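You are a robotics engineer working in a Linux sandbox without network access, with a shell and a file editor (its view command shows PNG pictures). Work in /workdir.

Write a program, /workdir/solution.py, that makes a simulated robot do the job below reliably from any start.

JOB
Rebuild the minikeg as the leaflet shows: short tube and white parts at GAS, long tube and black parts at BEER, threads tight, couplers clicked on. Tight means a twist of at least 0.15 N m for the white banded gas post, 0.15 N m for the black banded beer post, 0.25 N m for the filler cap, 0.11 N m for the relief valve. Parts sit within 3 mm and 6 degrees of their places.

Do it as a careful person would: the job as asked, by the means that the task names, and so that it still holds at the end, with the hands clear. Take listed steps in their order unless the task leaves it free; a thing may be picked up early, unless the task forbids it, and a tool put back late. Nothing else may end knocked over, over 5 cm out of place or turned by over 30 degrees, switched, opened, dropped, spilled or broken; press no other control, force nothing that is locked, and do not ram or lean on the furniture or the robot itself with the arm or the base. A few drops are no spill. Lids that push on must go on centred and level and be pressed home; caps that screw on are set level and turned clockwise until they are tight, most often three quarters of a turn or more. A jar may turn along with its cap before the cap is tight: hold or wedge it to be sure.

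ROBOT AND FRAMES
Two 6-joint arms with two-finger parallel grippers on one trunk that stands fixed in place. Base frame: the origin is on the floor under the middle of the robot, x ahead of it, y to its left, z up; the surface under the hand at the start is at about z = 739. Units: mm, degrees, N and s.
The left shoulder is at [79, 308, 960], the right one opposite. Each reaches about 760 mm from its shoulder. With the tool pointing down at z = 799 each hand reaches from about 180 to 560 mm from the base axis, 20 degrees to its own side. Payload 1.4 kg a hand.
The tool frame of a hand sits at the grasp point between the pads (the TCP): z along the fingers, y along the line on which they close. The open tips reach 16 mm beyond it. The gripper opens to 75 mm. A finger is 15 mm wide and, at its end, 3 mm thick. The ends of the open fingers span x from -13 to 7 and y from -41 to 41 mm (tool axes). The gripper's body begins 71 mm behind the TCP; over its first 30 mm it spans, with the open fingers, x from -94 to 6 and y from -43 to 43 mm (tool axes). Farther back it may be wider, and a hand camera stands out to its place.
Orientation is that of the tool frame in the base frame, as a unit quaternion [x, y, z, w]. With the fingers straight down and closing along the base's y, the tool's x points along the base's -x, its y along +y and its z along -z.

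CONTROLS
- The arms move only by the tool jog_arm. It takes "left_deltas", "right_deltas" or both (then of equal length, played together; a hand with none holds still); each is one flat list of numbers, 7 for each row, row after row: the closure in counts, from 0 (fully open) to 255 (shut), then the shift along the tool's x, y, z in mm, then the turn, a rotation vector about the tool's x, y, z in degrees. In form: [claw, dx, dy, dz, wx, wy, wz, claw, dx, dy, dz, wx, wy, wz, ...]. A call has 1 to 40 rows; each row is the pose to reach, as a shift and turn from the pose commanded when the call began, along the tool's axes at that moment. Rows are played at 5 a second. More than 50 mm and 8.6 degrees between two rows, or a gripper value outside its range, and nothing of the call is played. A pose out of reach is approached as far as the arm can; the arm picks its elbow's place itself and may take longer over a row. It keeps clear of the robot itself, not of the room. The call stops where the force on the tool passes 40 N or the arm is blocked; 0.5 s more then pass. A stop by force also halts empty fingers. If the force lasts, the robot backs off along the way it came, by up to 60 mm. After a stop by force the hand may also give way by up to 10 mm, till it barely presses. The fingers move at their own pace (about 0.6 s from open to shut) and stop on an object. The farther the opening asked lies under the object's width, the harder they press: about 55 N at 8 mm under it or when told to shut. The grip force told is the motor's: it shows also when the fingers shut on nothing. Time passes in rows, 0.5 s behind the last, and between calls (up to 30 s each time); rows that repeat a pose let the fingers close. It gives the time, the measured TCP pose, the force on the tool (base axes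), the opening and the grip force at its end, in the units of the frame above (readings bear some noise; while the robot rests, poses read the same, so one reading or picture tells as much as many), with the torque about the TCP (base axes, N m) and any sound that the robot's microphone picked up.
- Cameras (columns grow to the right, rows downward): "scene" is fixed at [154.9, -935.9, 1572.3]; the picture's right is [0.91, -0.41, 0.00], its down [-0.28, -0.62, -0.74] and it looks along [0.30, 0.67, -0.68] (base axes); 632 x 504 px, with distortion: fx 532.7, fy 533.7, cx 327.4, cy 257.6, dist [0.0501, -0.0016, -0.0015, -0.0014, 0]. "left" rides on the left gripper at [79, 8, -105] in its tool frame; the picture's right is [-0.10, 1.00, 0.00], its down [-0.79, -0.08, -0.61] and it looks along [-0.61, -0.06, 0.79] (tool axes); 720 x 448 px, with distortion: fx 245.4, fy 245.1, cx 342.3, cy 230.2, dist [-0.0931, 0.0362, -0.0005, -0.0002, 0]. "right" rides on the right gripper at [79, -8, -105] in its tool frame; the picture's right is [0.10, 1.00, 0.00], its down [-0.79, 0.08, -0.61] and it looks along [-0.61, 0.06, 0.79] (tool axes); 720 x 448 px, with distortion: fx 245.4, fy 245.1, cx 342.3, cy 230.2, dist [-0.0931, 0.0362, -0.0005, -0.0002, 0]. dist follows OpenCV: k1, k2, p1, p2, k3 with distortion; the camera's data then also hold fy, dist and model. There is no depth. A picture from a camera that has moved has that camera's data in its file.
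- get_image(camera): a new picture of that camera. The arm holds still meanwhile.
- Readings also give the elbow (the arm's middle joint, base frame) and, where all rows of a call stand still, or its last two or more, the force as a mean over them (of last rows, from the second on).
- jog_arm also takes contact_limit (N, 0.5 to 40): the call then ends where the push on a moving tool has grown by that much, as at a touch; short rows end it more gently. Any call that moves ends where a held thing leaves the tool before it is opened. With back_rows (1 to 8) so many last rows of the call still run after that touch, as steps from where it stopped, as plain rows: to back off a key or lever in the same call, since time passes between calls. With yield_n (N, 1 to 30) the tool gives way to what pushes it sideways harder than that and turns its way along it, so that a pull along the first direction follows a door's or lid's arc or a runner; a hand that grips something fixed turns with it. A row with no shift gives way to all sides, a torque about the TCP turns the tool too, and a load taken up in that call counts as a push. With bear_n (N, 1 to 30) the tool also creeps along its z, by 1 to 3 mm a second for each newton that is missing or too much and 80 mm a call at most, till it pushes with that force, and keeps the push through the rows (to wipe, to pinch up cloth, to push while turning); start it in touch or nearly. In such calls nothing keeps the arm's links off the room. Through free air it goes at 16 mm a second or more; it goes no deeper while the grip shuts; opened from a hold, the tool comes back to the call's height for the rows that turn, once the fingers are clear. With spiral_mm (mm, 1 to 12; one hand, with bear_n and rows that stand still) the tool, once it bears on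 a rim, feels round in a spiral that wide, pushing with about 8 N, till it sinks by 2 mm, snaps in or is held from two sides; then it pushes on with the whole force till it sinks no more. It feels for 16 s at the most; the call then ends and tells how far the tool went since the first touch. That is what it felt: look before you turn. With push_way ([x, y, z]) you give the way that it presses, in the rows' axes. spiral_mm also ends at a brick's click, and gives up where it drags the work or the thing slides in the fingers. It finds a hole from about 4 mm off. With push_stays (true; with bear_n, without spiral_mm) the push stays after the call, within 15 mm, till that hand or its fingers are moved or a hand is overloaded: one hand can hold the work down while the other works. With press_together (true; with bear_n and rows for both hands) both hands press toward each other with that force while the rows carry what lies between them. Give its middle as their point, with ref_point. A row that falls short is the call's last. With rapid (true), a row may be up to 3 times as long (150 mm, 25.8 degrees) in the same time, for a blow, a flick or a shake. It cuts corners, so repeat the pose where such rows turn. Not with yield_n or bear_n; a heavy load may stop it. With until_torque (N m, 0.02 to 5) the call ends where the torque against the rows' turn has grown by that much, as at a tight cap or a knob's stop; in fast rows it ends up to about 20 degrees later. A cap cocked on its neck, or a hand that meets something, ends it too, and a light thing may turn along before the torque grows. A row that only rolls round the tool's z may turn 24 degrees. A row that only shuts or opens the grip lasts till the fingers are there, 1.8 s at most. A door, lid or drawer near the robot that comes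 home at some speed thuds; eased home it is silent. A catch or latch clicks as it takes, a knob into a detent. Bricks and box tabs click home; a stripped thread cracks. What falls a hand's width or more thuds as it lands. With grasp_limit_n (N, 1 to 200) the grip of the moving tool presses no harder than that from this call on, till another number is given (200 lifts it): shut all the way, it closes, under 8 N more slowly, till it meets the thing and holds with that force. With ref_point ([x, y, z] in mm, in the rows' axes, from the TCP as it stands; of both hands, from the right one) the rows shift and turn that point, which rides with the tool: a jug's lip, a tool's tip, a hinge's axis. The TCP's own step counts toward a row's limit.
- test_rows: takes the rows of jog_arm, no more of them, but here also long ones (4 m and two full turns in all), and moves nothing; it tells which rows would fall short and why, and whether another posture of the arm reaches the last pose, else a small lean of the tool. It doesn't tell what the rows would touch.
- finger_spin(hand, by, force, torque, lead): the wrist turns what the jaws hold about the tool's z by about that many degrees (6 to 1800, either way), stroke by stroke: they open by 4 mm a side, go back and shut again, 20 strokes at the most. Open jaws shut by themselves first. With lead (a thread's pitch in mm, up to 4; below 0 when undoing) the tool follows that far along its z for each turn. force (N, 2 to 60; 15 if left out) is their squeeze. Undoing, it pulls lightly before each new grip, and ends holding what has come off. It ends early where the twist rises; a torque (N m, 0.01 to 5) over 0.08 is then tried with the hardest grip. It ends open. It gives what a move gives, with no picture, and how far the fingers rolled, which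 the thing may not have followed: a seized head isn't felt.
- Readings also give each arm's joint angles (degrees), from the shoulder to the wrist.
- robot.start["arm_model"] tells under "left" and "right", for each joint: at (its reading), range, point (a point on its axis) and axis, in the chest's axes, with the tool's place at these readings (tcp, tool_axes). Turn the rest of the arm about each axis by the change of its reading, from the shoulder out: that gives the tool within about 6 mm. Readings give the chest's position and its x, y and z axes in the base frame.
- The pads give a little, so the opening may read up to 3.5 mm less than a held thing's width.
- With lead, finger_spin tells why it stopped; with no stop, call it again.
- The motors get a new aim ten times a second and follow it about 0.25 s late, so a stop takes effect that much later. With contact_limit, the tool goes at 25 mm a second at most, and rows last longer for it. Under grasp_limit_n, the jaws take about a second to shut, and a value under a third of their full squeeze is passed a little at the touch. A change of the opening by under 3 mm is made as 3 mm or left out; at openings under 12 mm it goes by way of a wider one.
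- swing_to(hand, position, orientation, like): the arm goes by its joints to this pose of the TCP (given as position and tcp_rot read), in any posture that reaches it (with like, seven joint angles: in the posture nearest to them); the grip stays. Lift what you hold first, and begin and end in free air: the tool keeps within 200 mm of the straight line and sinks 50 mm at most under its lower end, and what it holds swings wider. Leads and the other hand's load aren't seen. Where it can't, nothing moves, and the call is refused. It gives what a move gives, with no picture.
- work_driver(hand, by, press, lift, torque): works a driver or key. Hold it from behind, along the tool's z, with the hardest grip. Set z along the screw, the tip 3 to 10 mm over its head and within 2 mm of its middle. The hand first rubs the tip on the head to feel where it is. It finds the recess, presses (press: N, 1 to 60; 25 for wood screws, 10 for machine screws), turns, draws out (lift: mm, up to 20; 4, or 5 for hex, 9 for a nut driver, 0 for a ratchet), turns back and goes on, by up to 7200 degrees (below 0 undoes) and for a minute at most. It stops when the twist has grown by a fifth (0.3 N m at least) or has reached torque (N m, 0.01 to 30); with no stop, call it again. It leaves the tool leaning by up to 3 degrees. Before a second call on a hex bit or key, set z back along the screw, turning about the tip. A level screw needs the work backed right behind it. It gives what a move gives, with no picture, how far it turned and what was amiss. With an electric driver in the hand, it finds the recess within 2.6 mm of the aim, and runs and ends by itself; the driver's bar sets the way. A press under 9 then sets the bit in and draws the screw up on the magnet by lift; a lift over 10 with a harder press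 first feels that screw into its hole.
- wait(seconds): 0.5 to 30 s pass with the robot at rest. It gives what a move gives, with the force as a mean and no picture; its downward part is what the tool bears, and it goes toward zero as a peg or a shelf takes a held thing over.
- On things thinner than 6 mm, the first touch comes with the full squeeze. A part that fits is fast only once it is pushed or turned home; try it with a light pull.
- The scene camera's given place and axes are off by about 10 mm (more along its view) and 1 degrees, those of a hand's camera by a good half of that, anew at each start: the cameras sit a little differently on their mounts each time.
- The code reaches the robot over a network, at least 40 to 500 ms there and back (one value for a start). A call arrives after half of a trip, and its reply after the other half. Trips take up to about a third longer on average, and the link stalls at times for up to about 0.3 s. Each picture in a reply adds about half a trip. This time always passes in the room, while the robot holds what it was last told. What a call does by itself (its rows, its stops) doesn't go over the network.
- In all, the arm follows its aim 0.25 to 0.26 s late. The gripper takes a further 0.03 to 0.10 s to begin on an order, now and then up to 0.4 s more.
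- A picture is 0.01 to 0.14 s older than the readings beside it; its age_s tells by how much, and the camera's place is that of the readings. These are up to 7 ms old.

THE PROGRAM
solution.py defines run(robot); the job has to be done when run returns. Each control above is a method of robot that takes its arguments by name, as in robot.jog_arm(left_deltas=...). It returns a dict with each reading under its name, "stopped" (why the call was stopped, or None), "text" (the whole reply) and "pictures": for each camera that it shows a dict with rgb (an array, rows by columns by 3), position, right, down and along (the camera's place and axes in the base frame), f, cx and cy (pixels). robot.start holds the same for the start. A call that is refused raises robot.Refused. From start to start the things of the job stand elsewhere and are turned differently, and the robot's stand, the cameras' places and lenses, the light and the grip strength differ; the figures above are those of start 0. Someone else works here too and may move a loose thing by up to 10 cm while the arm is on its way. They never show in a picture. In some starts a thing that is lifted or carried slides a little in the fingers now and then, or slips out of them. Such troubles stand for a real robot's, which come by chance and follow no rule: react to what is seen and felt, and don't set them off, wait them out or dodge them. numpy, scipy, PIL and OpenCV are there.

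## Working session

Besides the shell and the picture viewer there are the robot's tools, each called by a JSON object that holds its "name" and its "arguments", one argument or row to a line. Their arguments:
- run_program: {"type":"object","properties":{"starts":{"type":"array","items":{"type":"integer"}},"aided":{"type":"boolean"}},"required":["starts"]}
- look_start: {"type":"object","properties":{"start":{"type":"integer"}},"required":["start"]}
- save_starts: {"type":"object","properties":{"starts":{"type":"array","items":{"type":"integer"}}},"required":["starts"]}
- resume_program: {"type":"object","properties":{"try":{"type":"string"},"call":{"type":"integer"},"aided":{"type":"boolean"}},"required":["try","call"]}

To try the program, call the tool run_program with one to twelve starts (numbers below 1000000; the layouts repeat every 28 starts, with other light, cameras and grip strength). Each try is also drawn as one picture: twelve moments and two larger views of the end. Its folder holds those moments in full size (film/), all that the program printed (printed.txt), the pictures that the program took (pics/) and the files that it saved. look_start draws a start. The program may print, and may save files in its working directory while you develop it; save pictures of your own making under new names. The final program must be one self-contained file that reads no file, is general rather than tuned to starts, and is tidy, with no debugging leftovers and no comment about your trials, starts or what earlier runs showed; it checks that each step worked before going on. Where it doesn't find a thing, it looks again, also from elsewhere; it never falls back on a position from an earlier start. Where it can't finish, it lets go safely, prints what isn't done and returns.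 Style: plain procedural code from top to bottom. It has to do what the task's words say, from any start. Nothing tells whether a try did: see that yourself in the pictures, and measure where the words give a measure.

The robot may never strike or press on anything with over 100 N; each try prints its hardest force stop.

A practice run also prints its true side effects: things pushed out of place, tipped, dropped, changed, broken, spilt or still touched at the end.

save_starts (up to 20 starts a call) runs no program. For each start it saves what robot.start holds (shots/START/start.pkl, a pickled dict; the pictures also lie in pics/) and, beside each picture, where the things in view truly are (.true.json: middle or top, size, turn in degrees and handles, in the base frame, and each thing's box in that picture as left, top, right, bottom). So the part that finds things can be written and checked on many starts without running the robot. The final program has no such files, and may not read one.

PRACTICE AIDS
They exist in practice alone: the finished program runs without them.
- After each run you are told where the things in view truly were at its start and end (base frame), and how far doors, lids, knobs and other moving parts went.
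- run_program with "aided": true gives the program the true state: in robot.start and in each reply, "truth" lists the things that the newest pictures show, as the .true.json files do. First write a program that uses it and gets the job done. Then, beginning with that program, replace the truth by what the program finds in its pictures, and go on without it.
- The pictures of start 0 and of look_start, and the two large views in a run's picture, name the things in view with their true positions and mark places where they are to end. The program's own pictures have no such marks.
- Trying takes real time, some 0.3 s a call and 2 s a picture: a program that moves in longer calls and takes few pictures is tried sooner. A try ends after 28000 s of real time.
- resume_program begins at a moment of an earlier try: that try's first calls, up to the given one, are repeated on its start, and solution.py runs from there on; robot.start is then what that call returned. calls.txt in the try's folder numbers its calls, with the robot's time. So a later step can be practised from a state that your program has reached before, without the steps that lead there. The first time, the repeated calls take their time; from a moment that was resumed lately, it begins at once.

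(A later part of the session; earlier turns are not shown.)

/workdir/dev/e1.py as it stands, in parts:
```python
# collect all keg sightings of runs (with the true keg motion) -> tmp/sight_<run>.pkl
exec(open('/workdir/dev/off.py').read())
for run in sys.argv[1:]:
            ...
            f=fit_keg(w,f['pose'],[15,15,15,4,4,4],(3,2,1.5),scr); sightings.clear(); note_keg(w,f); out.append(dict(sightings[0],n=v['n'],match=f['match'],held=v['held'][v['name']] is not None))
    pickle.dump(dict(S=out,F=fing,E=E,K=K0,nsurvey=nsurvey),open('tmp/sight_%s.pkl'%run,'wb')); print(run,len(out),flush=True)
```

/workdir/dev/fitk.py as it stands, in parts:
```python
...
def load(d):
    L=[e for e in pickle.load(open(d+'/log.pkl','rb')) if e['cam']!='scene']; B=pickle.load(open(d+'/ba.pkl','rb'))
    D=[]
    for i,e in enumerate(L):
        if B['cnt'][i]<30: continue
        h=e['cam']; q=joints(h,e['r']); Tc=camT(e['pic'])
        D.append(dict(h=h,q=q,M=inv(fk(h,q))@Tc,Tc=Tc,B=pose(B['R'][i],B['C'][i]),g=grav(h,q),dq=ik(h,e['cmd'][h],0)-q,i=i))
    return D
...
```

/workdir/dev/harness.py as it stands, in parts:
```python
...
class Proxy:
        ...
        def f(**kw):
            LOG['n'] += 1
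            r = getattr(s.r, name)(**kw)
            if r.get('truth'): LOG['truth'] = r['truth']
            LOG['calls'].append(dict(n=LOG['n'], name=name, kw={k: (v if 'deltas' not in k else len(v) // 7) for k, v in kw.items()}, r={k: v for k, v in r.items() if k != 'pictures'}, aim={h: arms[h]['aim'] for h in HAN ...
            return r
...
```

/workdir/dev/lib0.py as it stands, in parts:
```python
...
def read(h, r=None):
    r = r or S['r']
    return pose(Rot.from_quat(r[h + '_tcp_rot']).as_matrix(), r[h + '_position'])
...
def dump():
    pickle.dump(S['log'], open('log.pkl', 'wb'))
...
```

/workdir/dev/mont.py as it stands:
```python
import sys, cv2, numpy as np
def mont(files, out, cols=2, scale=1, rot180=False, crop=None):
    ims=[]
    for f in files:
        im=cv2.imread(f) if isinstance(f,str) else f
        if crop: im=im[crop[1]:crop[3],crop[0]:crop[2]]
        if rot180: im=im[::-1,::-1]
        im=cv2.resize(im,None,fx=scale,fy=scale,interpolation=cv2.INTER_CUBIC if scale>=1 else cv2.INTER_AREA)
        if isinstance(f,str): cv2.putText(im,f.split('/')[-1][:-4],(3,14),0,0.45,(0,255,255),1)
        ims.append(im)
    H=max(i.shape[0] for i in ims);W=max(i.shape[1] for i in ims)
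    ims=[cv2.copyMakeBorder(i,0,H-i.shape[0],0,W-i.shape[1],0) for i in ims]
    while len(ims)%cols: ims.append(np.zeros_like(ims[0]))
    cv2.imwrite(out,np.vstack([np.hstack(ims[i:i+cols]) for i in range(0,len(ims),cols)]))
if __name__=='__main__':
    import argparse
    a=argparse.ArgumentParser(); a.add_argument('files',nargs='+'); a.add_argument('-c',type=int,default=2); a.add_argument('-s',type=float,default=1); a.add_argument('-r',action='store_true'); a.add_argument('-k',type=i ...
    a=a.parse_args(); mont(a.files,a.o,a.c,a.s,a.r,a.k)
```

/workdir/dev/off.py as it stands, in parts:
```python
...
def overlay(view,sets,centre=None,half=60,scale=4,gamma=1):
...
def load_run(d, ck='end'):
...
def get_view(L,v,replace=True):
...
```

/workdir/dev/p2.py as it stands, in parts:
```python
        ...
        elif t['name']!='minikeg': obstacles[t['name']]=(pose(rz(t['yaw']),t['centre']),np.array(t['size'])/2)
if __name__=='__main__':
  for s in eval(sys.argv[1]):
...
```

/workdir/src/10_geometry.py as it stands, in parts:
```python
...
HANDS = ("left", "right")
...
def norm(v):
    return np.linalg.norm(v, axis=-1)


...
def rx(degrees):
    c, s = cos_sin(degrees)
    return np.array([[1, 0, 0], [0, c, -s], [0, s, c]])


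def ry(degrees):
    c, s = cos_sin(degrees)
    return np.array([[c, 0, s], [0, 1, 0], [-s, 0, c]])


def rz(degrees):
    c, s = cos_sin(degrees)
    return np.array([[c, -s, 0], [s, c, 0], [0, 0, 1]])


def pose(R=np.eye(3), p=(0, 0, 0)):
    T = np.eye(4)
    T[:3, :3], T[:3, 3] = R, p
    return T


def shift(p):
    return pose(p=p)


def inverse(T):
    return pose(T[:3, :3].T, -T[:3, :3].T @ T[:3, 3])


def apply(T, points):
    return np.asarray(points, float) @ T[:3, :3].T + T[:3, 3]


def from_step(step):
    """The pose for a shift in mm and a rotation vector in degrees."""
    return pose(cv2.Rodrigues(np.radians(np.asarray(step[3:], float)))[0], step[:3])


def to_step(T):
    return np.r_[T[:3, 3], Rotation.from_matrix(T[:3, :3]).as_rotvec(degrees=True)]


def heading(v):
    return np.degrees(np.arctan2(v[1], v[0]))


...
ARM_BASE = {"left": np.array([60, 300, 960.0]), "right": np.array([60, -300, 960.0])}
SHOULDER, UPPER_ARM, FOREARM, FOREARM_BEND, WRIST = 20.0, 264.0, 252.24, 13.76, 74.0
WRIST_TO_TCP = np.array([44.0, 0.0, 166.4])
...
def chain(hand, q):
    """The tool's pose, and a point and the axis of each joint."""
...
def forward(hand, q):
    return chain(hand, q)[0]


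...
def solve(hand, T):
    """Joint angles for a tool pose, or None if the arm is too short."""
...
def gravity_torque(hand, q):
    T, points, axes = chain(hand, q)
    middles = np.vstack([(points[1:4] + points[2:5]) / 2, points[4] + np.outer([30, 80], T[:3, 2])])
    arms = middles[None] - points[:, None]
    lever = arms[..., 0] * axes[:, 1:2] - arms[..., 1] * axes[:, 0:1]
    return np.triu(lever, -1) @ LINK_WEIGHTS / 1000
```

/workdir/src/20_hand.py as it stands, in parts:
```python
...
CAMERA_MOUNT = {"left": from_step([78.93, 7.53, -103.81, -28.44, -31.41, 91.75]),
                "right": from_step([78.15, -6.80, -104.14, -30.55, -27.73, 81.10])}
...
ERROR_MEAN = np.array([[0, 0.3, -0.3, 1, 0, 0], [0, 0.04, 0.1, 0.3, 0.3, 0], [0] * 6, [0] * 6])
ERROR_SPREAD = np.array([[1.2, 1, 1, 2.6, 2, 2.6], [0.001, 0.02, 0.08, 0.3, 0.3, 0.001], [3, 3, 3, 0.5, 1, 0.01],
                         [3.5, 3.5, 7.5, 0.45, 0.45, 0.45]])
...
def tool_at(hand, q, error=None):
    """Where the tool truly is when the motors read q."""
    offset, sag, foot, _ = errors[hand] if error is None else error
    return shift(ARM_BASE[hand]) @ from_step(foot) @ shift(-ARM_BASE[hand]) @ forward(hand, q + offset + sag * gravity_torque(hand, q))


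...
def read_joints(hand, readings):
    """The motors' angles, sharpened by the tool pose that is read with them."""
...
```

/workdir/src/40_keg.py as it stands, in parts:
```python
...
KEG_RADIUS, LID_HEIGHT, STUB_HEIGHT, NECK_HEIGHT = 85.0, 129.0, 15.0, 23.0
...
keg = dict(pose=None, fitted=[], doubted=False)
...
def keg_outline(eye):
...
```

```bash
cd /workdir && cat > dev/e2.py <<'EOF'
exec(open('/workdir/dev/off.py').read())
from scipy.optimize import least_squares
def fk(hand,q,bends):
    # bends: 6 x 6 steps applied before each joint
    B=[from_step(b) for b in bends]
    T=shift(ARM_BASE[hand])@B[0]@pose(rz(q[0]))@shift(X*SHOULDER)@B[1]@pose(ry(q[1]))@shift(Z*UPPER_ARM)@B[2]@pose(ry(q[2]-FOREARM_BEND))@shift(Z*FOREARM)@B[3]@pose(ry(q[3]+FOREARM_BEND))@shift(Z*WRIST)@B[4]@pose(rx(q[4]))@B[5]@pose(rz(q[5]))@shift(WRIST_TO_TCP)
    return T
Q0=np.array([0,30,80,50,0,0.])
names=['off']*6+['sag']*6+['foot']*6+['cam']*6+['gain']*6+['quad']*6+['bend']*30
def cam(hand,q,x):
    d=(q-Q0)/57.3
    qq=q+x[:6]+x[6:12]*gravity_torque(hand,q)+x[24:30]*np.sin(d)+x[30:36]*(1-np.cos(d))
    return fk(hand,qq,np.r_[x[12:18],x[36:66]].reshape(6,6))@CAMERA_MOUNT[hand]@from_step(x[18:24])
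def lin(run):
    D=pickle.load(open('tmp/sight_%s.pkl'%run,'rb')); K=D['K']; out=[]
    for h in HANDS:
        x0=np.r_[D['E'][h].ravel(),np.zeros(42+4)]
        for s in D['S']+D['F']:
            if s['hand']!=h: continue
            def miss(x):
                e=inverse(from_step(x[18:24])) if s['q'] is None else inverse(cam(h,s['q'],x))@K@from_step([*x[66:69],0,0,x[69]])
                return to_step(inverse(s['seen'])@e)
            r=miss(x0); J=np.array([miss(x0+d)-r for d in 1e-3*np.eye(70)]).T*1e3
            F=np.zeros((6,136)); i=HANDS.index(h); F[:,66*i:66*i+66]=J[:,:66]; F[:,132:]=J[:,66:]
            out.append(dict(J=F,b=J@(x0-np.r_[ERROR_MEAN.ravel(),np.zeros(46)])-r,W=s['weight'],n=s.get('n',0),hand=h,q=s['q'],held=s.get('held')))
    return dict(rows=out,nsurvey=D['nsurvey'])
if __name__=='__main__':
    A={f[10:-4]:lin(f[10:-4]) for f in sorted(glob.glob('tmp/sight_*.pkl'))}
    pickle.dump(A,open('tmp/lin.pkl','wb'))
EOF
python3 dev/e2.py; cat > dev/e3.py <<'EOF'
exec(open('/workdir/dev/off.py').read())
A=pickle.load(open('tmp/lin.pkl','rb'))
def solve_(rows,sp):
    P=np.r_[sp,sp,[1e3]*4]**-2.; x=np.zeros(136)
    for it in range(4):
        H=np.diag(P); g=np.zeros(136)
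        for s in rows:
            J=s['W']@s['J']; b=s['W']@s['b']; r=J@x-b; w=1/(1+r@r/20) if it else 1
            H+=w*J.T@J; g+=w*J.T@b
        x=np.linalg.solve(H,g)
    ev=sum(20*np.log1p(((s['W']@(s['J']@x-s['b']))**2).sum()/20) for s in rows)+x@(P*x)+np.linalg.slogdet(H)[1]-np.log(P).sum()
    return x,ev
def uniq(rows):
    o=[]
    for s in rows:
        if s['q'] is None or all(t['q'] is None or t['hand']!=s['hand'] or np.abs(t['q']-s['q']).max()>6 for t in o): o.append(s)
    return o
for a in A.values(): a['rows']=uniq(a['rows'])
base=np.r_[ERROR_SPREAD.ravel(),np.full(42,1e-3)]
def mod(**k):
    s=base.copy()
    if 'gain' in k: s[24:30]=k['gain']
    if 'quad' in k: s[30:36]=k['quad']
    if 'len' in k: s[36:].reshape(5,6)[:,:3]=k['len']
    if 'bend' in k: s[36:].reshape(5,6)[:,3:]=k['bend']
    return s
if __name__=='__main__':
  for k in [{},dict(gain=.3),dict(gain=.3,quad=.3),dict(len=1),dict(len=2),dict(bend=.2),dict(bend=.5),dict(gain=.3,quad=.3,len=1,bend=.3)]:
    ev=0; res=[]
    for run,a in A.items():
        x,e=solve_(a['rows'],mod(**k)); ev+=e
        res+=[norm((s['J']@x-s['b'])[:3]) for s in a['rows'] if s['q'] is not None]
    print(k,'%.0f'%ev,np.percentile(res,[50,90,99]))
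EOF
python3 dev/e3.py
```

```text
{} 9514 [0.78 1.81 6.6 ]
{'gain': 0.3} 9707 [0.74 1.64 6.3 ]
{'gain': 0.3, 'quad': 0.3} 9803 [0.71 1.65 6.38]
{'len': 1} 9588 [0.71 1.58 6.35]
{'len': 2} 9789 [0.71 1.52 6.19]
{'bend': 0.2} 9696 [0.73 1.61 6.48]
{'bend': 0.5} 10030 [0.71 1.61 6.17]
{'gain': 0.3, 'quad': 0.3, 'len': 1, 'bend': 0.3} 10169 [0.62 1.5  4.47]
```

```bash
cd /workdir && cat > dev/e4.py <<'EOF'
__name__='x'; exec(open('/workdir/dev/e3.py').read())
for run,a in A.items():
    x,e=solve_(a['rows'],base); x0,_=solve_([s for s in a['rows'] if s['n']<=36],base)
    for s in a['rows']:
        if s['q'] is None: continue
        r=s['J']@x-s['b']; i=66*HANDS.index(s['hand'])
        if norm(r[:3])>3:
            Jq=s['W']@s['J'][:,i:i+6]; wr=s['W']@r
            one=[(norm(wr-Jq[:,k]*(Jq[:,k]@wr)/(Jq[:,k]@Jq[:,k])),k,-(Jq[:,k]@wr)/(Jq[:,k]@Jq[:,k])) for k in range(6)]
            print(run[1:].replace('_start','.'),s['n'],s['hand'][0],s['q'].round(0),'tau',gravity_torque(s['hand'],s['q']).round(1)[1:5],'r',r[:3].round(1),'chi %.0f ->%.0f j%d %.1f'%(norm(wr),*min(one)))
EOF
python3 dev/e4.py | sed -E 's/\. / /g; s/ +/ /g'
```

```text
38.16 45 l [-30 3 111 77 5 -25.] tau [ 5.1 4.7 -0.3 -0.1] r [-2.1 4.2 2.4] chi 4 ->3 j3 -0.1
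38.16 49 l [ 2 18 88 55 17 32.] tau [ 8.2 5.6 0.5 -0.2] r [-0.8 3 0.6] chi 3 ->3 j3 0.1
38.16 55 l [-48 48 50 65 -17 71.] tau [11.9 5.5 0.5 0.2] r [0.5 2.6 2.6] chi 5 ->4 j0 0.1
38.20 64 r [-28 18 90 62 6 -82.] tau [ 8 5.3 0.3 -0.1] r [3.5 0.5 1.5] chi 2 ->2 j0 -0.1
40.19 13 r [ 69 -26 128 52 4 -93.] tau [ 2.1 5.8 0.7 -0 ] r [-2.7 1.3 -0.3] chi 6 ->4 j4 -0.5
40.19 286 r [ 12 34 70 59 -18 -79.] tau [10.3 5.6 0.5 0.2] r [-7.1 3.9 0.3] chi 12 ->8 j2 0.8
40.25 31 l [-66 35 68 67 -18 94.] tau [10.2 5.4 0.3 0.2] r [ 2.4 2 -2 ] chi 9 ->4 j2 0.4
40.26 41 l [ 22 -26 125 74 10 47.] tau [ 1.5 5.3 0.2 -0.1] r [-7.4 -2.9 1.7] chi 3 ->3 j1 0.4
40.27 1 l [33 4 98 77 -1 33.] tau [5.7 5.1 0 0 ] r [-3.2 -3.4 1.8] chi 3 ->2 j3 0.2
40.5 39 l [-23 35 61 68 10 80.] tau [10.4 5.5 0.4 -0.1] r [ 2.8 -2.2 1.8] chi 7 ->6 j0 0.3
40.8 64 r [-70 -4 112 74 -15 -83.] tau [ 4.4 5 -0.1 0.2] r [ 7.5 -4.7 2.2] chi 2 ->2 j4 0.0
47.103 12 r [ 26 33 60 71 -42 -100.] tau [10.1 5.4 0.4 0.4] r [-7.2 4.3 -0 ] chi 16 ->9 j0 0.9
47.103 226 r [ 27 37 54 63 -47 -85.] tau [10.7 5.6 0.6 0.4] r [-10.3 5.3 -0.2] chi 22 ->15 j0 1.1
47.23 174 l [-50 55 36 74 6 69.] tau [12.4 5.4 0.4 -0.1] r [ 4.8 0.1 -1.5] chi 10 ->7 j0 0.3
47.23 322 l [-30 51 45 30 37 30.] tau [12.9 6.3 1.2 -0.2] r [ 5.1 0.1 -1.6] chi 11 ->7 j0 0.4
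47.24 23 l [-42 35 60 68 9 80.] tau [10.4 5.5 0.5 -0.1] r [ 3.3 -0.8 0.2] chi 8 ->3 j4 -0.8
47.24 37 l [ 6 17 94 47 -3 55.] tau [8.1 5.7 0.6 0 ] r [-2.7 -3.6 -1.1] chi 11 ->10 j4 0.3
47.47 10 r [ 32 35 66 73 -44 -77.] tau [10.1 5.3 0.2 0.5] r [-5 3.8 0.4] chi 14 ->8 j0 0.7
47.47 219 r [ 26 38 69 59 -25 -29.] tau [10.7 5.5 0.4 0.3] r [-7.4 4.3 0.6] chi 17 ->10 j0 0.9
47.66 39 l [ 7 14 103 20 17 28.] tau [ 8.1 6 1.1 -0.1] r [ 1.9 -2.3 0.4] chi 2 ->2 j3 0.1
47.66 535 l [-11 -9 128 71 30 -34.] tau [ 3.3 4.7 -0.3 -0.3] r [ 5.7 -2.3 3.1] chi 2 ->2 j1 -0.0
47.66 401 r [-20 14 99 77 9 -36.] tau [ 6.8 4.8 -0.3 -0.1] r [0.3 4.1 1.5] chi 2 ->2 j3 -0.1
47.66 707 r [ -3 42 56 61 -4 -12.] tau [11.3 5.7 0.6 0 ] r [0.2 3.1 0.7] chi 2 ->2 j4 0.1
```

```bash
cd /workdir && cat > dev/e5.py <<'EOF'
__name__='x'; exec(open('/workdir/dev/e3.py').read())
o=[]
for run in ('040_start19','047_start47','047_start103'):
    a=A[run]; x,e=solve_(a['rows'],base); print(run,(x[66:90]+ERROR_MEAN.ravel()).round(1))
    for s in a['rows']:
        if s['q'] is None or s['hand']!='right': continue
        r=s['J']@x-s['b']; R=rz(20-s['q'][0])
        o.append((s['q'][1],run[-3:],s['n'],s['q'].round(0),(R@r[:3]).round(1),(R@r[3:]).round(1),round(norm(s['W']@r))))
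for l in sorted(o,key=lambda l:l[0]): print(*l[1:])
EOF
python3 dev/e5.py | sed -E 's/\. / /g; s/ +/ /g'
```

```text
040_start19 [ -2.5 -0.6 0.4 6.5 -0.5 2.7 0 0 0.1 0.7 0.6 0 2.9 -4.2 -3.4 0.3 -0 -0 -4.9 -2.1 -14 -0.5 -0 -0.5]
047_start47 [ -2.4 -0.5 -0.4 7.1 -0.4 3 0 0 0.1 0.1 0.3 0 2.8 -4.5 -4 0.2 0.1 -0 -2.8 0.9 -15.4 -0.6 0.1 -0.1]
047_start103 [-2.4 -0.7 -0.2 7.1 -0.2 2.9 0 0.1 0.1 0.3 0.5 0 2.9 -4.7 -2.8 0.4 0.1 -0 -1.8 5.5 -5.3 0 0.6 -0.2]
t47 82 [ 16 -29 149 33 -9 47.] [ 0.5 -0.2 -0.4] [ 0.1 -0.2 -0.2] 2
t19 13 [ 69 -26 128 52 4 -93.] [-0.8 2.9 -0.3] [-0.1 0 -0.1] 6
t19 15 [ 36 -20 110 76 -0 91.] [0 1.2 1.5] [ 0.2 0.1 -0.2] 4
t19 81 [ 53 -20 125 52 1 -2.] [-0.2 0.5 -0.1] [ 0.3 -0 -0 ] 2
t47 16 [ 30 -17 131 37 -14 87.] [1 0.8 0.5] [ 0.2 -0.1 -0.1] 3
t19 221 [ -84 -16 124 49 -34 -103.] [-0.9 -1.7 0.7] [-0.2 0.3 0.3] 5
t47 187 [ 49 -16 132 30 -26 -69.] [-0.7 -0.7 0.4] [ 0.3 -0 0 ] 3
t47 125 [ 52 -15 123 58 -1 -102.] [-0.8 -0.2 0.2] [0.4 0.3 0.2] 3
t19 21 [ 55 -15 110 63 18 6.] [ 0.2 1 -0 ] [ 0.5 -0.2 0.1] 3
t19 11 [ 29 -14 117 59 -32 -65.] [ 1.3 0.5 -0.1] [ 0.6 -0.2 -0.1] 4
103 8 [ 44 -14 124 28 -26 -39.] [-0.5 0.1 0.6] [ 0.3 -0 0 ] 2
103 84 [ 39 -12 131 28 19 59.] [-0.3 0.7 -1 ] [ 0.1 -0 -0.1] 3
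t47 154 [ 13 -12 127 22 -15 -10.] [ 1.2 -0.6 -1 ] [-0.2 -0.1 -0.1] 4
t19 143 [ 51 -11 110 62 -10 -97.] [ 0.5 -1 0.6] [-0.5 -0.4 -0.3] 3
t19 304 [ -8 -11 127 44 -17 -8.] [ 2 0.2 -1.3] [ 0.1 0 -0 ] 5
103 162 [ 28 -10 132 31 -2 53.] [-0.4 -0.1 -0.1] [-0.1 -0.1 -0.2] 2
t47 8 [ 41 -10 128 12 -15 -42.] [ 0.2 -0.8 0.7] [0.3 0.1 0.2] 3
t47 6 [ 70 -7 108 45 24 8.] [-1.5 1.3 0.2] [0.1 0.3 0 ] 4
t47 18 [ 61 -7 109 56 24 104.] [-0.3 1.3 -0.7] [-0.1 0.3 -0.1] 3
t19 278 [ 2 -4 119 63 8 -3.] [ 2.4 0.4 -1.1] [-0.1 -0.3 -0 ] 5
t19 141 [ 40 -4 103 57 -17 -83.] [ 1.3 -1.2 0.8] [-0.4 -0.5 -0.3] 4
103 52 [-26 -1 108 75 -10 -25.] [-0.2 -2.2 0.6] [-0.2 -0.1 0.2] 2
t19 191 [ 59 -1 113 49 -4 -14.] [-1.2 -0.1 -0.1] [0.1 0.2 0 ] 3
t19 250 [ 52 1 107 53 12 1.] [ 0 -0.2 -0.4] [0.2 0 0.1] 2
t19 19 [ -4 4 110 72 -23 -3.] [ 0.8 0.4 -0.7] [-0.3 -0.1 0.2] 3
103 125 [ 41 4 102 52 -26 -79.] [-0 -1.1 0.6] [0.1 0.2 0.2] 3
103 193 [ 37 6 114 42 -33 -104.] [ 0.5 -1.4 0.1] [0 0 0.2] 3
t19 336 [ 2 6 139 60 -47 49.] [0.1 0.4 0.1] [-0.4 0.1 0.1] 2
t19 252 [ 48 7 103 62 -20 -55.] [-0.2 -0.6 -0.2] [-0.1 -0 -0 ] 1
t19 248 [ 41 7 104 65 3 48.] [-0.3 -0.1 0.9] [0.3 0.3 0.1] 3
t19 9 [ 69 7 106 66 43 95.] [-1.5 -1.3 -0.8] [-0.5 0.2 0.1] 6
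103 18 [ 48 12 93 29 12 -21.] [ 0.6 0.4 -0.3] [ 0.2 -0.1 0.1] 2
t47 62 [-52 13 98 59 -6 -70.] [-0.9 0.3 -0 ] [-0.1 0.1 0.2] 2
t19 189 [48 13 94 64 16 85.] [ 0.5 -0.3 0.1] [ 0.1 -0.2 0 ] 2
t19 340 [ 2 13 141 52 -47 47.] [-0.5 0.9 0.4] [-0.3 0.3 0 ] 3
t47 2 [31 15 86 79 -1 30.] [ 2.3 0.2 -0 ] [ 0.2 -0.3 0.1] 4
103 2 [31 16 82 82 -1 31.] [2 1.1 1 ] [ 0.2 0 -0.1] 5
t19 159 [-11 16 115 60 -18 -25.] [0.7 0.4 0 ] [ 0.1 0.1 -0.1] 2
t19 193 [ 53 17 91 63 -3 -59.] [ 0.1 -0.7 0.4] [-0.5 -0.1 -0.2] 3
103 6 [63 21 81 47 33 74.] [ 0.8 0.9 -0.6] [-0.4 0 0.1] 4
t19 282 [ -3 24 79 59 14 -76.] [-2.7 0.8 -0.8] [ 0.4 0.1 -0 ] 5
103 10 [ 61 24 76 56 14 -98.] [ 0.4 -0.9 0.6] [ 0 -0.1 -0 ] 2
t19 17 [64 25 80 76 -2 -2.] [-0.8 0.3 0.8] [0.2 0.1 0.1] 2
t19 215 [ 3 25 85 68 18 -59.] [-0.6 -0.3 -0.8] [-0.1 -0.4 -0.1] 4
t47 14 [62 30 74 75 33 77.] [ 0.2 -0.2 0.1] [-0.2 -0.1 0.1] 2
103 12 [ 26 33 60 71 -42 -100.] [-6.7 5 -0 ] [-0.2 -0.2 -0.1] 16
t19 286 [ 12 34 70 59 -18 -79.] [-7.6 3 0.3] [ 0 0.2 -0 ] 12
t47 10 [ 32 35 66 73 -44 -77.] [-4.1 4.8 0.4] [-0.4 -0.6 -0.2] 14
103 14 [ 45 37 60 65 -14 -44.] [-0.6 -0.7 0 ] [0.4 0.3 0.3] 3
103 226 [ 27 37 54 63 -47 -85.] [-9.5 6.5 -0.2] [-0.2 -0 -0.1] 22
t47 12 [ 57 37 62 71 -0 -58.] [ 0.2 -1 -0.5] [-0.7 0.1 0.1] 4
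t47 219 [ 26 38 69 59 -25 -29.] [-6.9 5.1 0.6] [ 0.1 -0.1 0.1] 17
103 16 [ 70 46 45 79 15 -13.] [-0.5 -0.6 -0.7] [-0.3 0.5 -0.1] 4
```

```bash
cd /workdir && python3 - <<'EOF'
exec(open('/workdir/dev/off.py').read())
ims=[]
for run,ns in (('047_start47',(10,219)),('047_start103',(12,226))):
    L=load_run(run,'survey')
    for n in ns:
        v=get_view(L,n); P=apply(keg['pose'],keg_outline(apply(inverse(keg['pose']),v['camera'][:3,3]))[:,:3])
        ims.append(overlay(v,[P],scale=1)); r=[c['r'] for c in L['calls'] if c['n']<=n and 'clock' in c['r']][-1]
        print(n,v['camera'][:3,3],r['right_force'],r['right_torque'],r['right_joint angles'],r['right_position'],forward('right',v['q']['right'])[:3,3],r['right_elbow'])
mont(ims,'tmp/a.png',2)
EOF
```

```text
10 [ 434.4  -161.47  985.52] [-7.2, -3.0, -2.8] [-0.04, -0.05, -0.01] [31.6, 35.0, 0.0, 66.1, 72.5, 46.0, -77.5] [389.1, 2.1, 964.3] [388.42   2.76 964.66] [206.2, -210.1, 1176.1]
219 [ 386.27 -201.5   990.97] [-9.9, -3.7, -1.2] [-0.09, 0.0, -0.06] [26.6, 38.0, 0.0, 69.2, 59.2, 64.6, -28.6] [440.9, -51.0, 917.3] [441.6  -52.05 917.7 ] [223.1, -218.1, 1168.0]
12 [ 507.56 -165.39 1029.09] [-6.8, -2.2, -2.9] [0.01, -0.12, 0.04] [26.2, 33.4, 0.0, 60.0, 71.0, 48.1, -99.6] [457.0, -16.8, 1009.1] [ 456.34  -15.99 1009.5 ] [207.9, -227.1, 1180.0]
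226 [ 518.22 -142.37 1026.87] [-7.3, -3.7, -4.1] [-0.03, 0.03, -0.08] [27.4, 36.8, 0.0, 54.5, 62.5, 43.2, -85.3] [478.4, 19.3, 1027.2] [ 479.18   18.11 1027.61] [218.0, -218.1, 1171.1]
```

View /workdir/tmp/a.png

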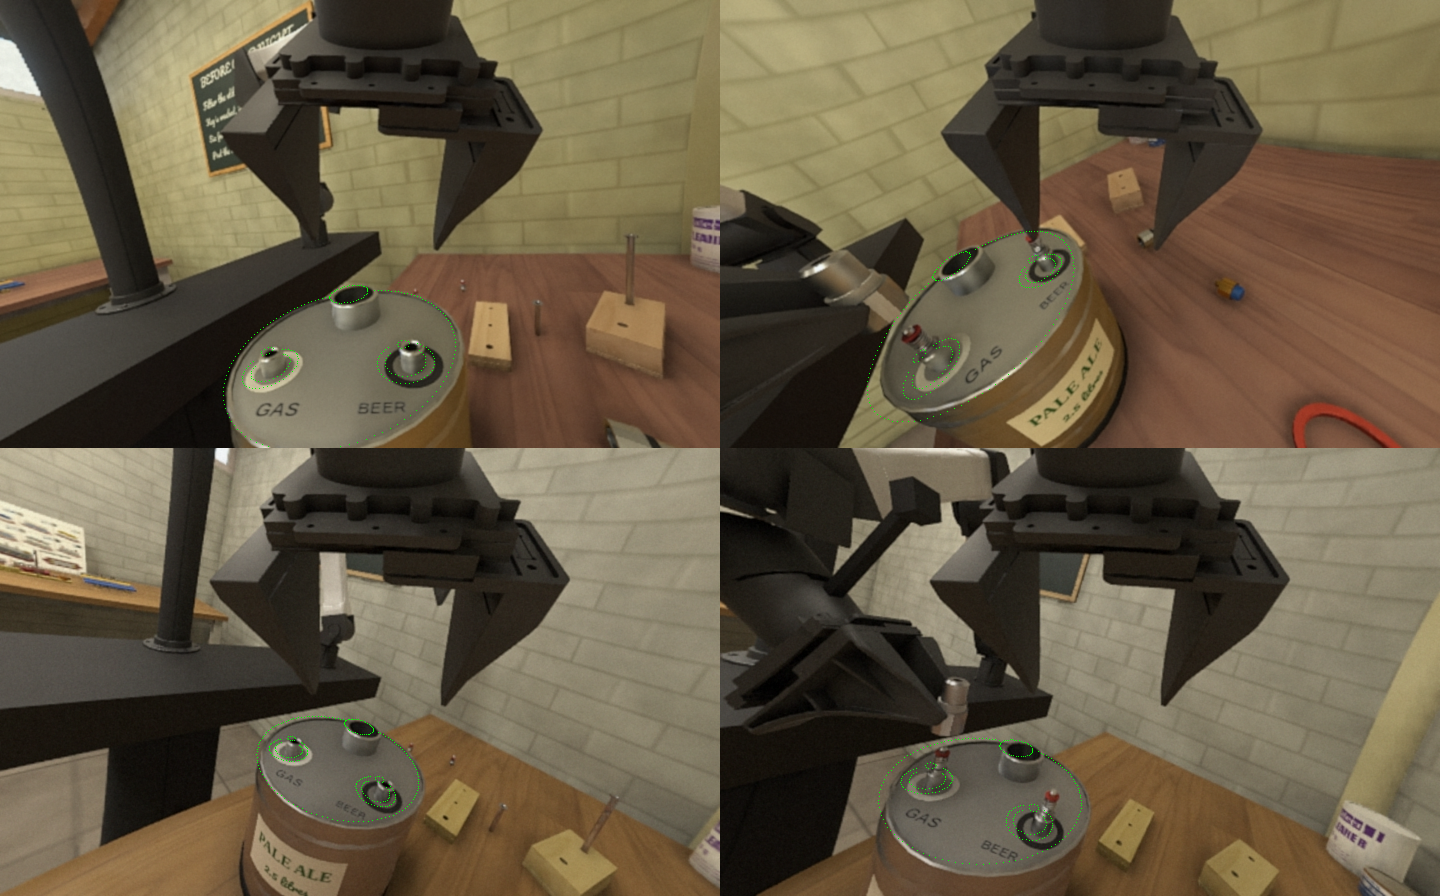

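```bash
cd /workdir && cat > dev/e6.py <<'EOF'
__name__='x'; exec(open('/workdir/dev/e3.py').read())
for run in ('047_start47','047_start103','040_start19'):
    a=A[run]; x,e=solve_(a['rows'],base); L=load_run(run,'survey'); E=(x[66:90]+ERROR_MEAN.ravel()).reshape(4,6)
    for s in a['rows']:
        if s['q'] is None or s['hand']!='right' or s['q'][1]<14: continue
        r=s['J']@x-s['b']; rs=[c['r'] for c in L['calls'] if c['n']<=s['n'] and 'clock' in c['r']]
        if not rs: continue
        qs=[read_joints('right',z) for z in rs]; prev=[q for q in qs if np.abs(q-qs[-1]).max()>3][-1:] or qs[-1:]
        d=(tool_at('right',s['q'],E)-forward('right',s['q']))[:3,3]
        print(run[-3:],s['n'],s['q'].round(0),'r',(rz(20)@r[:3]).round(0),'d',d.round(0),'F',np.round(rs[-1]['right_force']),'dq',(qs[-1]-prev[0])[:4].round(0),rs[-1]['chest position'],forward('right',s['q'])[:3,3].round(0))
EOF
python3 dev/e6.py | sed -E 's/\. / /g; s/ +/ /g'
```

```text
t47 10 [ 32 35 66 73 -44 -77.] r [-6 2 0.] d [-12 -33 -4.] F [-7 -3 -3.] dq [ -9 45 -61 61.] [0.1, -0.0, 960.0] [388 3 965.]
t47 12 [ 57 37 62 71 -0 -58.] r [ 1 -0 -0.] d [ -4 -42 -5.] F [4 8 1.] dq [25 2 -4 -2.] [0.1, -0.0, 960.0] [339 55 951.]
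t47 14 [62 30 74 75 33 77.] r [0 0 0.] d [ 1 -38 -2.] F [3 5 1.] dq [ 5 -8 12 4.] [0.1, -0.0, 960.0] [298 25 953.]
t47 219 [ 26 38 69 59 -25 -29.] r [-8 1 1.] d [-17 -31 -4.] F [-10 -4 -1.] dq [ 71 58 -26 -17.] [0.1, -0.0, 960.0] [442 -52 918.]
103 6 [63 21 81 47 33 74.] r [-0 1 -1.] d [ 5 -39 -15.] F [ 1 -0 3.] dq [ 32 5 -0 -36.] [-0.0, 0.0, 960.2] [ 328 101 1006.]
103 10 [ 61 24 76 56 14 -98.] r [ 1 -0 1.] d [ 2 -44 -14.] F [-2 -6 -3.] dq [ 17 39 -48 29.] [-0.0, 0.0, 960.2] [ 363 74 1009.]
103 12 [ 26 33 60 71 -42 -100.] r [-8 2 -0.] d [-14 -35 -11.] F [-7 -2 -3.] dq [-35 9 -16 15.] [-0.0, 0.0, 960.2] [ 456 -16 1009.]
103 14 [ 45 37 60 65 -14 -44.] r [ 0 -1 0.] d [ -9 -40 -7.] F [2 0 0.] dq [19 3 -0 -6.] [-0.0, 0.0, 960.2] [385 46 965.]
103 16 [ 70 46 45 79 15 -13.] r [ 0 -1 -1.] d [ 6 -41 -1.] F [-2 -6 -1.] dq [ 25 10 -15 13.] [-0.0, 0.0, 960.2] [265 112 963.]
103 226 [ 27 37 54 63 -47 -85.] r [-11 1 -0.] d [-11 -35 -15.] F [-7 -4 -4.] dq [ 72 57 -40 -14.] [-0.0, 0.0, 960.2] [ 479 18 1028.]
t19 17 [64 25 80 76 -2 -2.] r [-1 -1 1.] d [ -1 -36 3.] F [-2 -5 -2.] dq [ 29 45 -30 0.] [-0.2, 0.0, 960.0] [205 5 957.]
t19 159 [-11 16 115 60 -18 -25.] r [1 0 0.] d [-25 -5 8.] F [-2 0 1.] dq [ 33 37 20 -16.] [-0.2, 0.0, 960.0] [ 294 -312 871.]
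t19 193 [ 53 17 91 63 -3 -59.] r [ 1 -0 0.] d [ -9 -39 -5.] F [-4 -3 -2.] dq [ -6 18 -22 14.] [-0.2, 0.0, 960.0] [300 -24 953.]
t19 215 [ 3 25 85 68 18 -59.] r [-1 -0 -1.] d [-31 -18 -3.] F [ 5 -0 1.] dq [17 -2 6 29.] [-0.2, 0.0, 960.0] [ 432 -371 952.]
t19 282 [ -3 24 79 59 14 -76.] r [-3 1 -1.] d [-33 -18 -13.] F [ 5 -1 2.] dq [13 -7 6 23.] [-0.2, 0.0, 960.0] [ 496 -405 990.]
t19 286 [ 12 34 70 59 -18 -79.] r [-8 1 0.] d [-26 -29 -12.] F [-8 -2 -1.] dq [ 31 17 -16 -1.] [-0.2, 0.0, 960.0] [ 534 -187 943.]
```

```bash
cd /workdir && cat > dev/e7.py <<'EOF'
__name__='x'; exec(open('/workdir/dev/e3.py').read())
NM=[a+str(i) for a in ('off','sag','foot','cam','gain','quad','b1_','b2_','b3_','b4_','b5_') for i in range(6)]
for run in ('047_start47','047_start103','040_start19'):
    rows=[s for s in A[run]['rows'] if s['hand']=='right']; D=pickle.load(open('tmp/sight_%s.pkl'%run,'rb')); print(D['K'][:3,3],heading(D['K'][:3,0]),D['E']['left'][0])
    J=np.vstack([s['W']@s['J'][:,66:] for s in rows]); b=np.concatenate([s['W']@s['b'] for s in rows])
    def f(sp):
        P=np.r_[sp,[1e3]*4]**-2.; x=np.linalg.solve(J.T@J+np.diag(P),J.T@b); return ((J@x-b)**2).sum()+x@(P*x),x
    print(run,len(b),f(base)[0],f(base*10)[0],f(base*10)[1][:24].round(1))
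    o=[]
    for k in range(66):
        sp=base.copy(); sp[k]=100; c,x=f(sp); o.append((round(c),NM[k],round(x[k],1)))
    print(*['%d %s %.1f;'%z for z in sorted(o)[:6]])
EOF
python3 dev/e7.py | sed -E 's/\. / /g; s/ +/ /g'
```

```text
[328.86 -14.85 867.68] 17.094906277341217 [-2.54 0 -0.43 -1.85 1.73 -0.99]
047_start47 114 514.6571985832019 488.5425719782241 [ -0 -0.9 -1.7 6.7 -0.3 3.3 0 0 0.2 -0.5 -0.6 0 0 -0 -0 0.3 0.1 -0 -3 1 -15.2 -0.5 0.1 -0.2]
443 b2_2 -4.4; 458 b2_3 -0.4; 466 gain2 -0.7; 469 quad3 -2.5; 489 b3_5 0.5; 491 b1_3 0.6;
[381.7 32.11 875.82] 16.916117590779706 [-2.62 -0.14 -0.19 -1.91 1.58 -1.22]
047_start103 114 596.2089225209455 544.1626771870867 [-0 -2 0.7 7.9 -0.1 3.4 0 0.1 -0.4 0.8 0 0 0 -0 -0 0.7 -0.2 -0 -2.3 5.5 -5 0 0.7 -0.4]
450 b1_1 -7.2; 450 b2_1 -7.2; 450 b3_1 -7.2; 450 b4_1 -7.2; 451 b1_5 20.7; 497 b2_3 -0.6;
[ 228.12 -109.36 861.13] 17.756170114471335 [-2.37 -0.79 -0.88 -1.54 1.47 -1.28]
040_start19 174 479.2689802524855 456.86540053440103 [ -0 -1.1 0.8 5.6 -0.5 3 0 0 -0.1 0.5 0.3 0 0 -0 -0 0.2 -0 -0 -5.5 -2.2 -13.9 -0.5 0.2 -0.7]
412 b2_2 -3.6; 444 gain2 -0.5; 463 b2_5 -0.4; 466 quad5 -0.2; 471 b5_1 0.9; 472 gain3 -0.5;
```

```bash
cd /workdir && cat > dev/e8.py <<'EOF'
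__name__='x'; exec(open('/workdir/dev/e3.py').read())
for run,a in A.items():
    x,e=solve_(a['rows'],base); L=load_run(run,'survey'); K=keg['pose']@from_step([*x[132:135],0,0,x[135]])
    k=[t for c in L['calls'] for t in c['r'].get('truth') or [] if t['name']=='minikeg'][0]
    G=pose(rz(k['yaw']),np.array(k['centre'])+[0,0,LID_HEIGHT-75])@inverse(K); o=[]
    for i,h in enumerate(HANDS):
        E=(x[66*i:66*i+24]+ERROR_MEAN.ravel()).reshape(4,6)
        foot=to_step(shift(-ARM_BASE[h])@G@shift(ARM_BASE[h])@from_step(E[2]))
        off=E[0]+[foot[5],0,0,0,0,0]; q=np.array([0,20,100,60,0,0.])
        o+=[off.round(1),foot[:3].round(0),(G@tool_at(h,q,E)-forward(h,q))[:3,3].round(0),'|']
    print(run[-3:],*o)
EOF
python3 dev/e8.py | sed -E 's/\. / /g; s/ +/ /g; s/\.\]/]/g; s/\[ /[/g'
```

```text
t15 [-0.1 0.7 -0.4 2.4 -0.1 -3 ] [11 3 -3] [-0 0 -0] | [0 0.1 -0.1 -0.1 -0.1 -1.6] [1 1 -0] [-1 -0 1] |
t16 [-0.4 0.1 -0.6 -0.6 -1.9 1 ] [-2 -2 1] [0 3 2] | [-0.5 -0.3 -0.5 -5.3 -1.4 -3 ] [-23 1 1] [-1 0 -0] |
t17 [0.7 0.4 -0.9 -3.7 2.6 -4.3] [-16 7 1] [1 0 1] | [-0.4 -0.1 -0.4 -1.7 0.2 -2 ] [-12 4 -1] [-4 0 0] |
t18 [0.6 0.5 -0.7 -1.4 0.9 -1.6] [-10 0 -0] [-3 -0 3] | [0.9 0.6 -0.6 2.1 1.6 2 ] [9 -2 -2] [1 -1 1] |
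t20 [-0 -0 -0.2 1.4 0.2 -3.9] [6 5 -1] [-2 2 1] | [-0.3 -0.4 -0.3 -2.3 -1.4 2 ] [-10 -3 2] [-0 1 -0] |
t21 [-0.1 0.8 -0.9 0.9 0.4 -0.1] [2 3 -3] [1 1 -0] | [-0.3 0.5 -0.1 -0.1 -0.7 0.7] [-0 -0 -2] [-1 1 -1] |
t22 [0.4 -0.2 -0.4 2.2 0.9 -0.9] [8 1 -3] [-1 -0 1] | [0.3 0.9 -0.8 0.7 0.9 -3.1] [2 2 -2] [2 -1 1] |
t19 [0.3 0.1 -0.2 -1.8 1.5 -1.4] [-6 3 2] [-0 -1 1] | [0.2 -0.6 0.4 6.5 -0.5 2.7] [28 -4 -5] [-2 1 1] |
t25 [0.6 0.5 -0.9 3.9 1.3 -1.2] [16 2 -2] [0 1 1] | [-0.3 0.8 -0.7 3.7 -1.2 -1.4] [13 0 -4] [-2 1 1] |
t26 [-0.3 0.4 -0.5 3.2 1.1 -2.9] [17 6 -4] [3 -1 1] | [-0.9 0.2 -0 2.9 -1.1 -0.3] [11 1 -3] [-3 -1 1] |
t27 [-0.6 1.2 -1.2 -0.5 -1.6 -0.9] [-4 1 -1] [0 1 -0] | [0.4 0.1 -1.1 1.1 1.8 -3.5] [1 4 -3] [-1 -2 1] |
rt5 [0.3 0.3 -0.9 -0.2 1.5 3.5] [-2 -0 -3] [0 0 -0] | [-0.4 0.6 0.1 2.6 -1.1 4.3] [11 -4 -2] [-3 0 0] |
rt8 [0.2 1.1 0 2 -1.4 -4.9] [9 -0 -2] [-2 1 1] | [-0.6 0.1 0.1 -1.7 -3.1 -0.5] [-6 -5 -0] [0 0 1] |
103 [0.5 -0.4 -0.5 -1.6 1.6 -1.1] [-8 2 0] [-1 -1 1] | [0.6 -0.7 -0.2 7.1 -0.2 2.9] [30 -6 -6] [-1 -0 1] |
t23 [-0.2 -0.2 -0.5 -4.8 -1.3 0.5] [-24 -1 4] [-3 2 2] | [0.7 0.4 -0.7 2.1 1.2 -0.5] [8 -2 -1] [-0 -2 1] |
t24 [0.1 0.1 -0.5 -0.1 0.2 -4 ] [0 2 -0] [-0 -1 2] | [-0 0.4 -0.5 4.2 -1.6 -3.6] [21 -3 -2] [2 -1 1] |
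t47 [0.4 -0.5 -0.6 -1.7 1.7 -1 ] [-6 2 2] [0 -1 2] | [0.4 -0.5 -0.4 7.1 -0.4 3 ] [29 -6 -6] [-1 -0 1] |
t66 [-1.3 0.6 -0 0.3 -3.2 -1.3] [6 2 1] [2 3 1] | [-0.5 -0.3 -0.6 -0.7 -0.3 2 ] [-4 1 1] [-2 1 1] |
```

```bash
cd /workdir && cat > dev/e9.py <<'EOF'
__name__='x'; exec(open('/workdir/dev/e3.py').read())
import matplotlib; matplotlib.use('Agg'); import matplotlib.pyplot as plt
EOF
python3 -c "import matplotlib" 2>&1; cat > dev/e9.py <<'EOF'
__name__='x'; exec(open('/workdir/dev/e3.py').read())
A=pickle.load(open('tmp/lin.pkl','rb'))
def dq(h,q,s):
    T,P,ax=chain(h,q); J=np.r_[np.radians(np.cross(ax,T[:3,3]-P)).T,ax.T]; return np.linalg.solve(J,np.r_[s,0,0,0])
out=[]
for run,a in A.items():
    rows=uniq(a['rows']); x,e=solve_(rows,base); L=load_run(run,'survey'); K=keg['pose']@from_step([*x[132:135],0,0,x[135]])
    k=[t for c in L['calls'] for t in c['r'].get('truth') or [] if t['name']=='minikeg'][0]
    G=pose(rz(k['yaw']),np.array(k['centre'])+[0,0,LID_HEIGHT-75])@inverse(K); foot={}
    for i,h in enumerate(HANDS):
        E=(x[66*i:66*i+24]+ERROR_MEAN.ravel()).reshape(4,6); foot[h]=to_step(shift(-ARM_BASE[h])@G@shift(ARM_BASE[h])@from_step(E[2]))[:3]
    x,e=solve_([s for s in rows if s['q'] is None or np.abs(dq(s['hand'],s['q'],foot[s['hand']])).max()<7.5],base)
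    for s in rows:
        if s['q'] is None: continue
        f=foot[s['hand']]; d=dq(s['hand'],s['q'],f); r=s['W']@(s['J']@x-s['b']); u=s['W']@np.r_[rz(-k['yaw'])@f,0,0,0]
        if np.abs(d).max()>7 and norm(u)>8: out.append((np.abs(d).max(),run[-3:],s['hand'][0],s['n'],s['q'][:4].round(0),d[:4].round(1),'%.1f'%norm(d),'scale %.2f+-%.2f'%(1+u@r/(u@u),1/norm(u))))
for o in sorted(out,key=lambda o:o[0]): print(*o[1:])
EOF
python3 dev/e9.py | sed -E 's/\. / /g; s/ +/ /g; s/\.\]/]/g; s/\[ /[/g'
```

```text
Traceback (most recent call last):
  File "<string>", line 1, in <module>
    import matplotlib
ModuleNotFoundError: No module named 'matplotlib'
t24 r 18 [19 30 74 66] [-1.4 4.9 -7.1 2.9] 9.3 scale 0.96+-0.02
t23 l 119 [-47 41 59 65] [-2.2 -4.8 7.1 -2.9] 9.6 scale 0.98+-0.02
t16 r 8 [-2 18 80 71] [0.1 -5.5 7.2 -1.7] 9.2 scale 0.99+-0.02
t19 r 9 [69 7 106 66] [-5.3 0.1 1 -5.9] 10.8 scale 1.03+-0.02
103 r 14 [45 37 60 65] [-3.3 5.2 -7.2 2.8] 10.4 scale 1.00+-0.02
t17 l 143 [-34 38 65 66] [-0.4 -4.7 7.4 -2.7] 9.2 scale 1.02+-0.03
t17 l 111 [-40 32 58 54] [-0.6 -4.9 7.5 -2.6] 9.4 scale 0.98+-0.03
t19 r 221 [-84 -16 124 49] [7 0.6 1.2 -6.1] 12.5 scale 0.81+-0.02
t24 r 224 [20 31 68 46] [-1.3 5.4 -8 4 ] 10.7 scale 1.00+-0.02
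t16 r 156 [4 22 70 65] [0.5 -5.9 8.2 -2.4] 10.4 scale 0.99+-0.02
t19 r 215 [3 25 85 68] [-0.8 6.5 -8.3 1.5] 10.7 scale 0.92+-0.02
t19 r 13 [69 -26 128 52] [-8.5 1.3 0.4 -2.3] 12.3 scale 0.88+-0.02
t47 r 82 [16 -29 149 33] [-4.6 8.5 -2.7 -5.1] 12.2 scale 1.03+-0.02
t19 r 282 [-3 24 79 59] [-0.4 6.8 -8.6 1.7] 11.1 scale 0.84+-0.02
t17 l 157 [-34 40 56 74] [-0.4 -5.3 8.7 -3.3] 10.7 scale 1.04+-0.03
t25 l 29 [-44 50 39 76] [1.5 5.1 -8.8 4.7] 11.5 scale 0.83+-0.03
t47 r 10 [32 35 66 73] [-2.7 6.8 -9.6 5.4] 13.7 scale 0.76+-0.02
t47 r 219 [26 38 69 59] [-2.3 6.6 -9.6 4.1] 12.8 scale 0.70+-0.02
t23 l 27 [-45 46 44 58] [-2 -6.2 10 -3.8] 12.7 scale 0.98+-0.02
t19 r 286 [12 34 70 59] [-1.3 7.1 -10.3 3.6] 13.2 scale 0.70+-0.02
t23 l 23 [-30 42 56 53] [-1.5 -6.6 10.4 -4.8] 13.5 scale 1.00+-0.02
t17 l 33 [-33 44 48 73] [-0.4 -6.3 10.7 -4.4] 13.2 scale 1.00+-0.03
103 r 12 [26 33 60 71] [-2.5 7.7 -11.2 5.6] 15.3 scale 0.71+-0.02
103 r 226 [27 37 54 63] [-2.4 8.4 -12.8 6.7] 17.2 scale 0.62+-0.02
t23 l 174 [-50 55 36 74] [-2.1 -7.7 13.4 -6 ] 16.8 scale 0.78+-0.02
t23 l 322 [-30 51 45 30] [-1.4 -8.2 14 -6.5] 17.6 scale 0.74+-0.02
```

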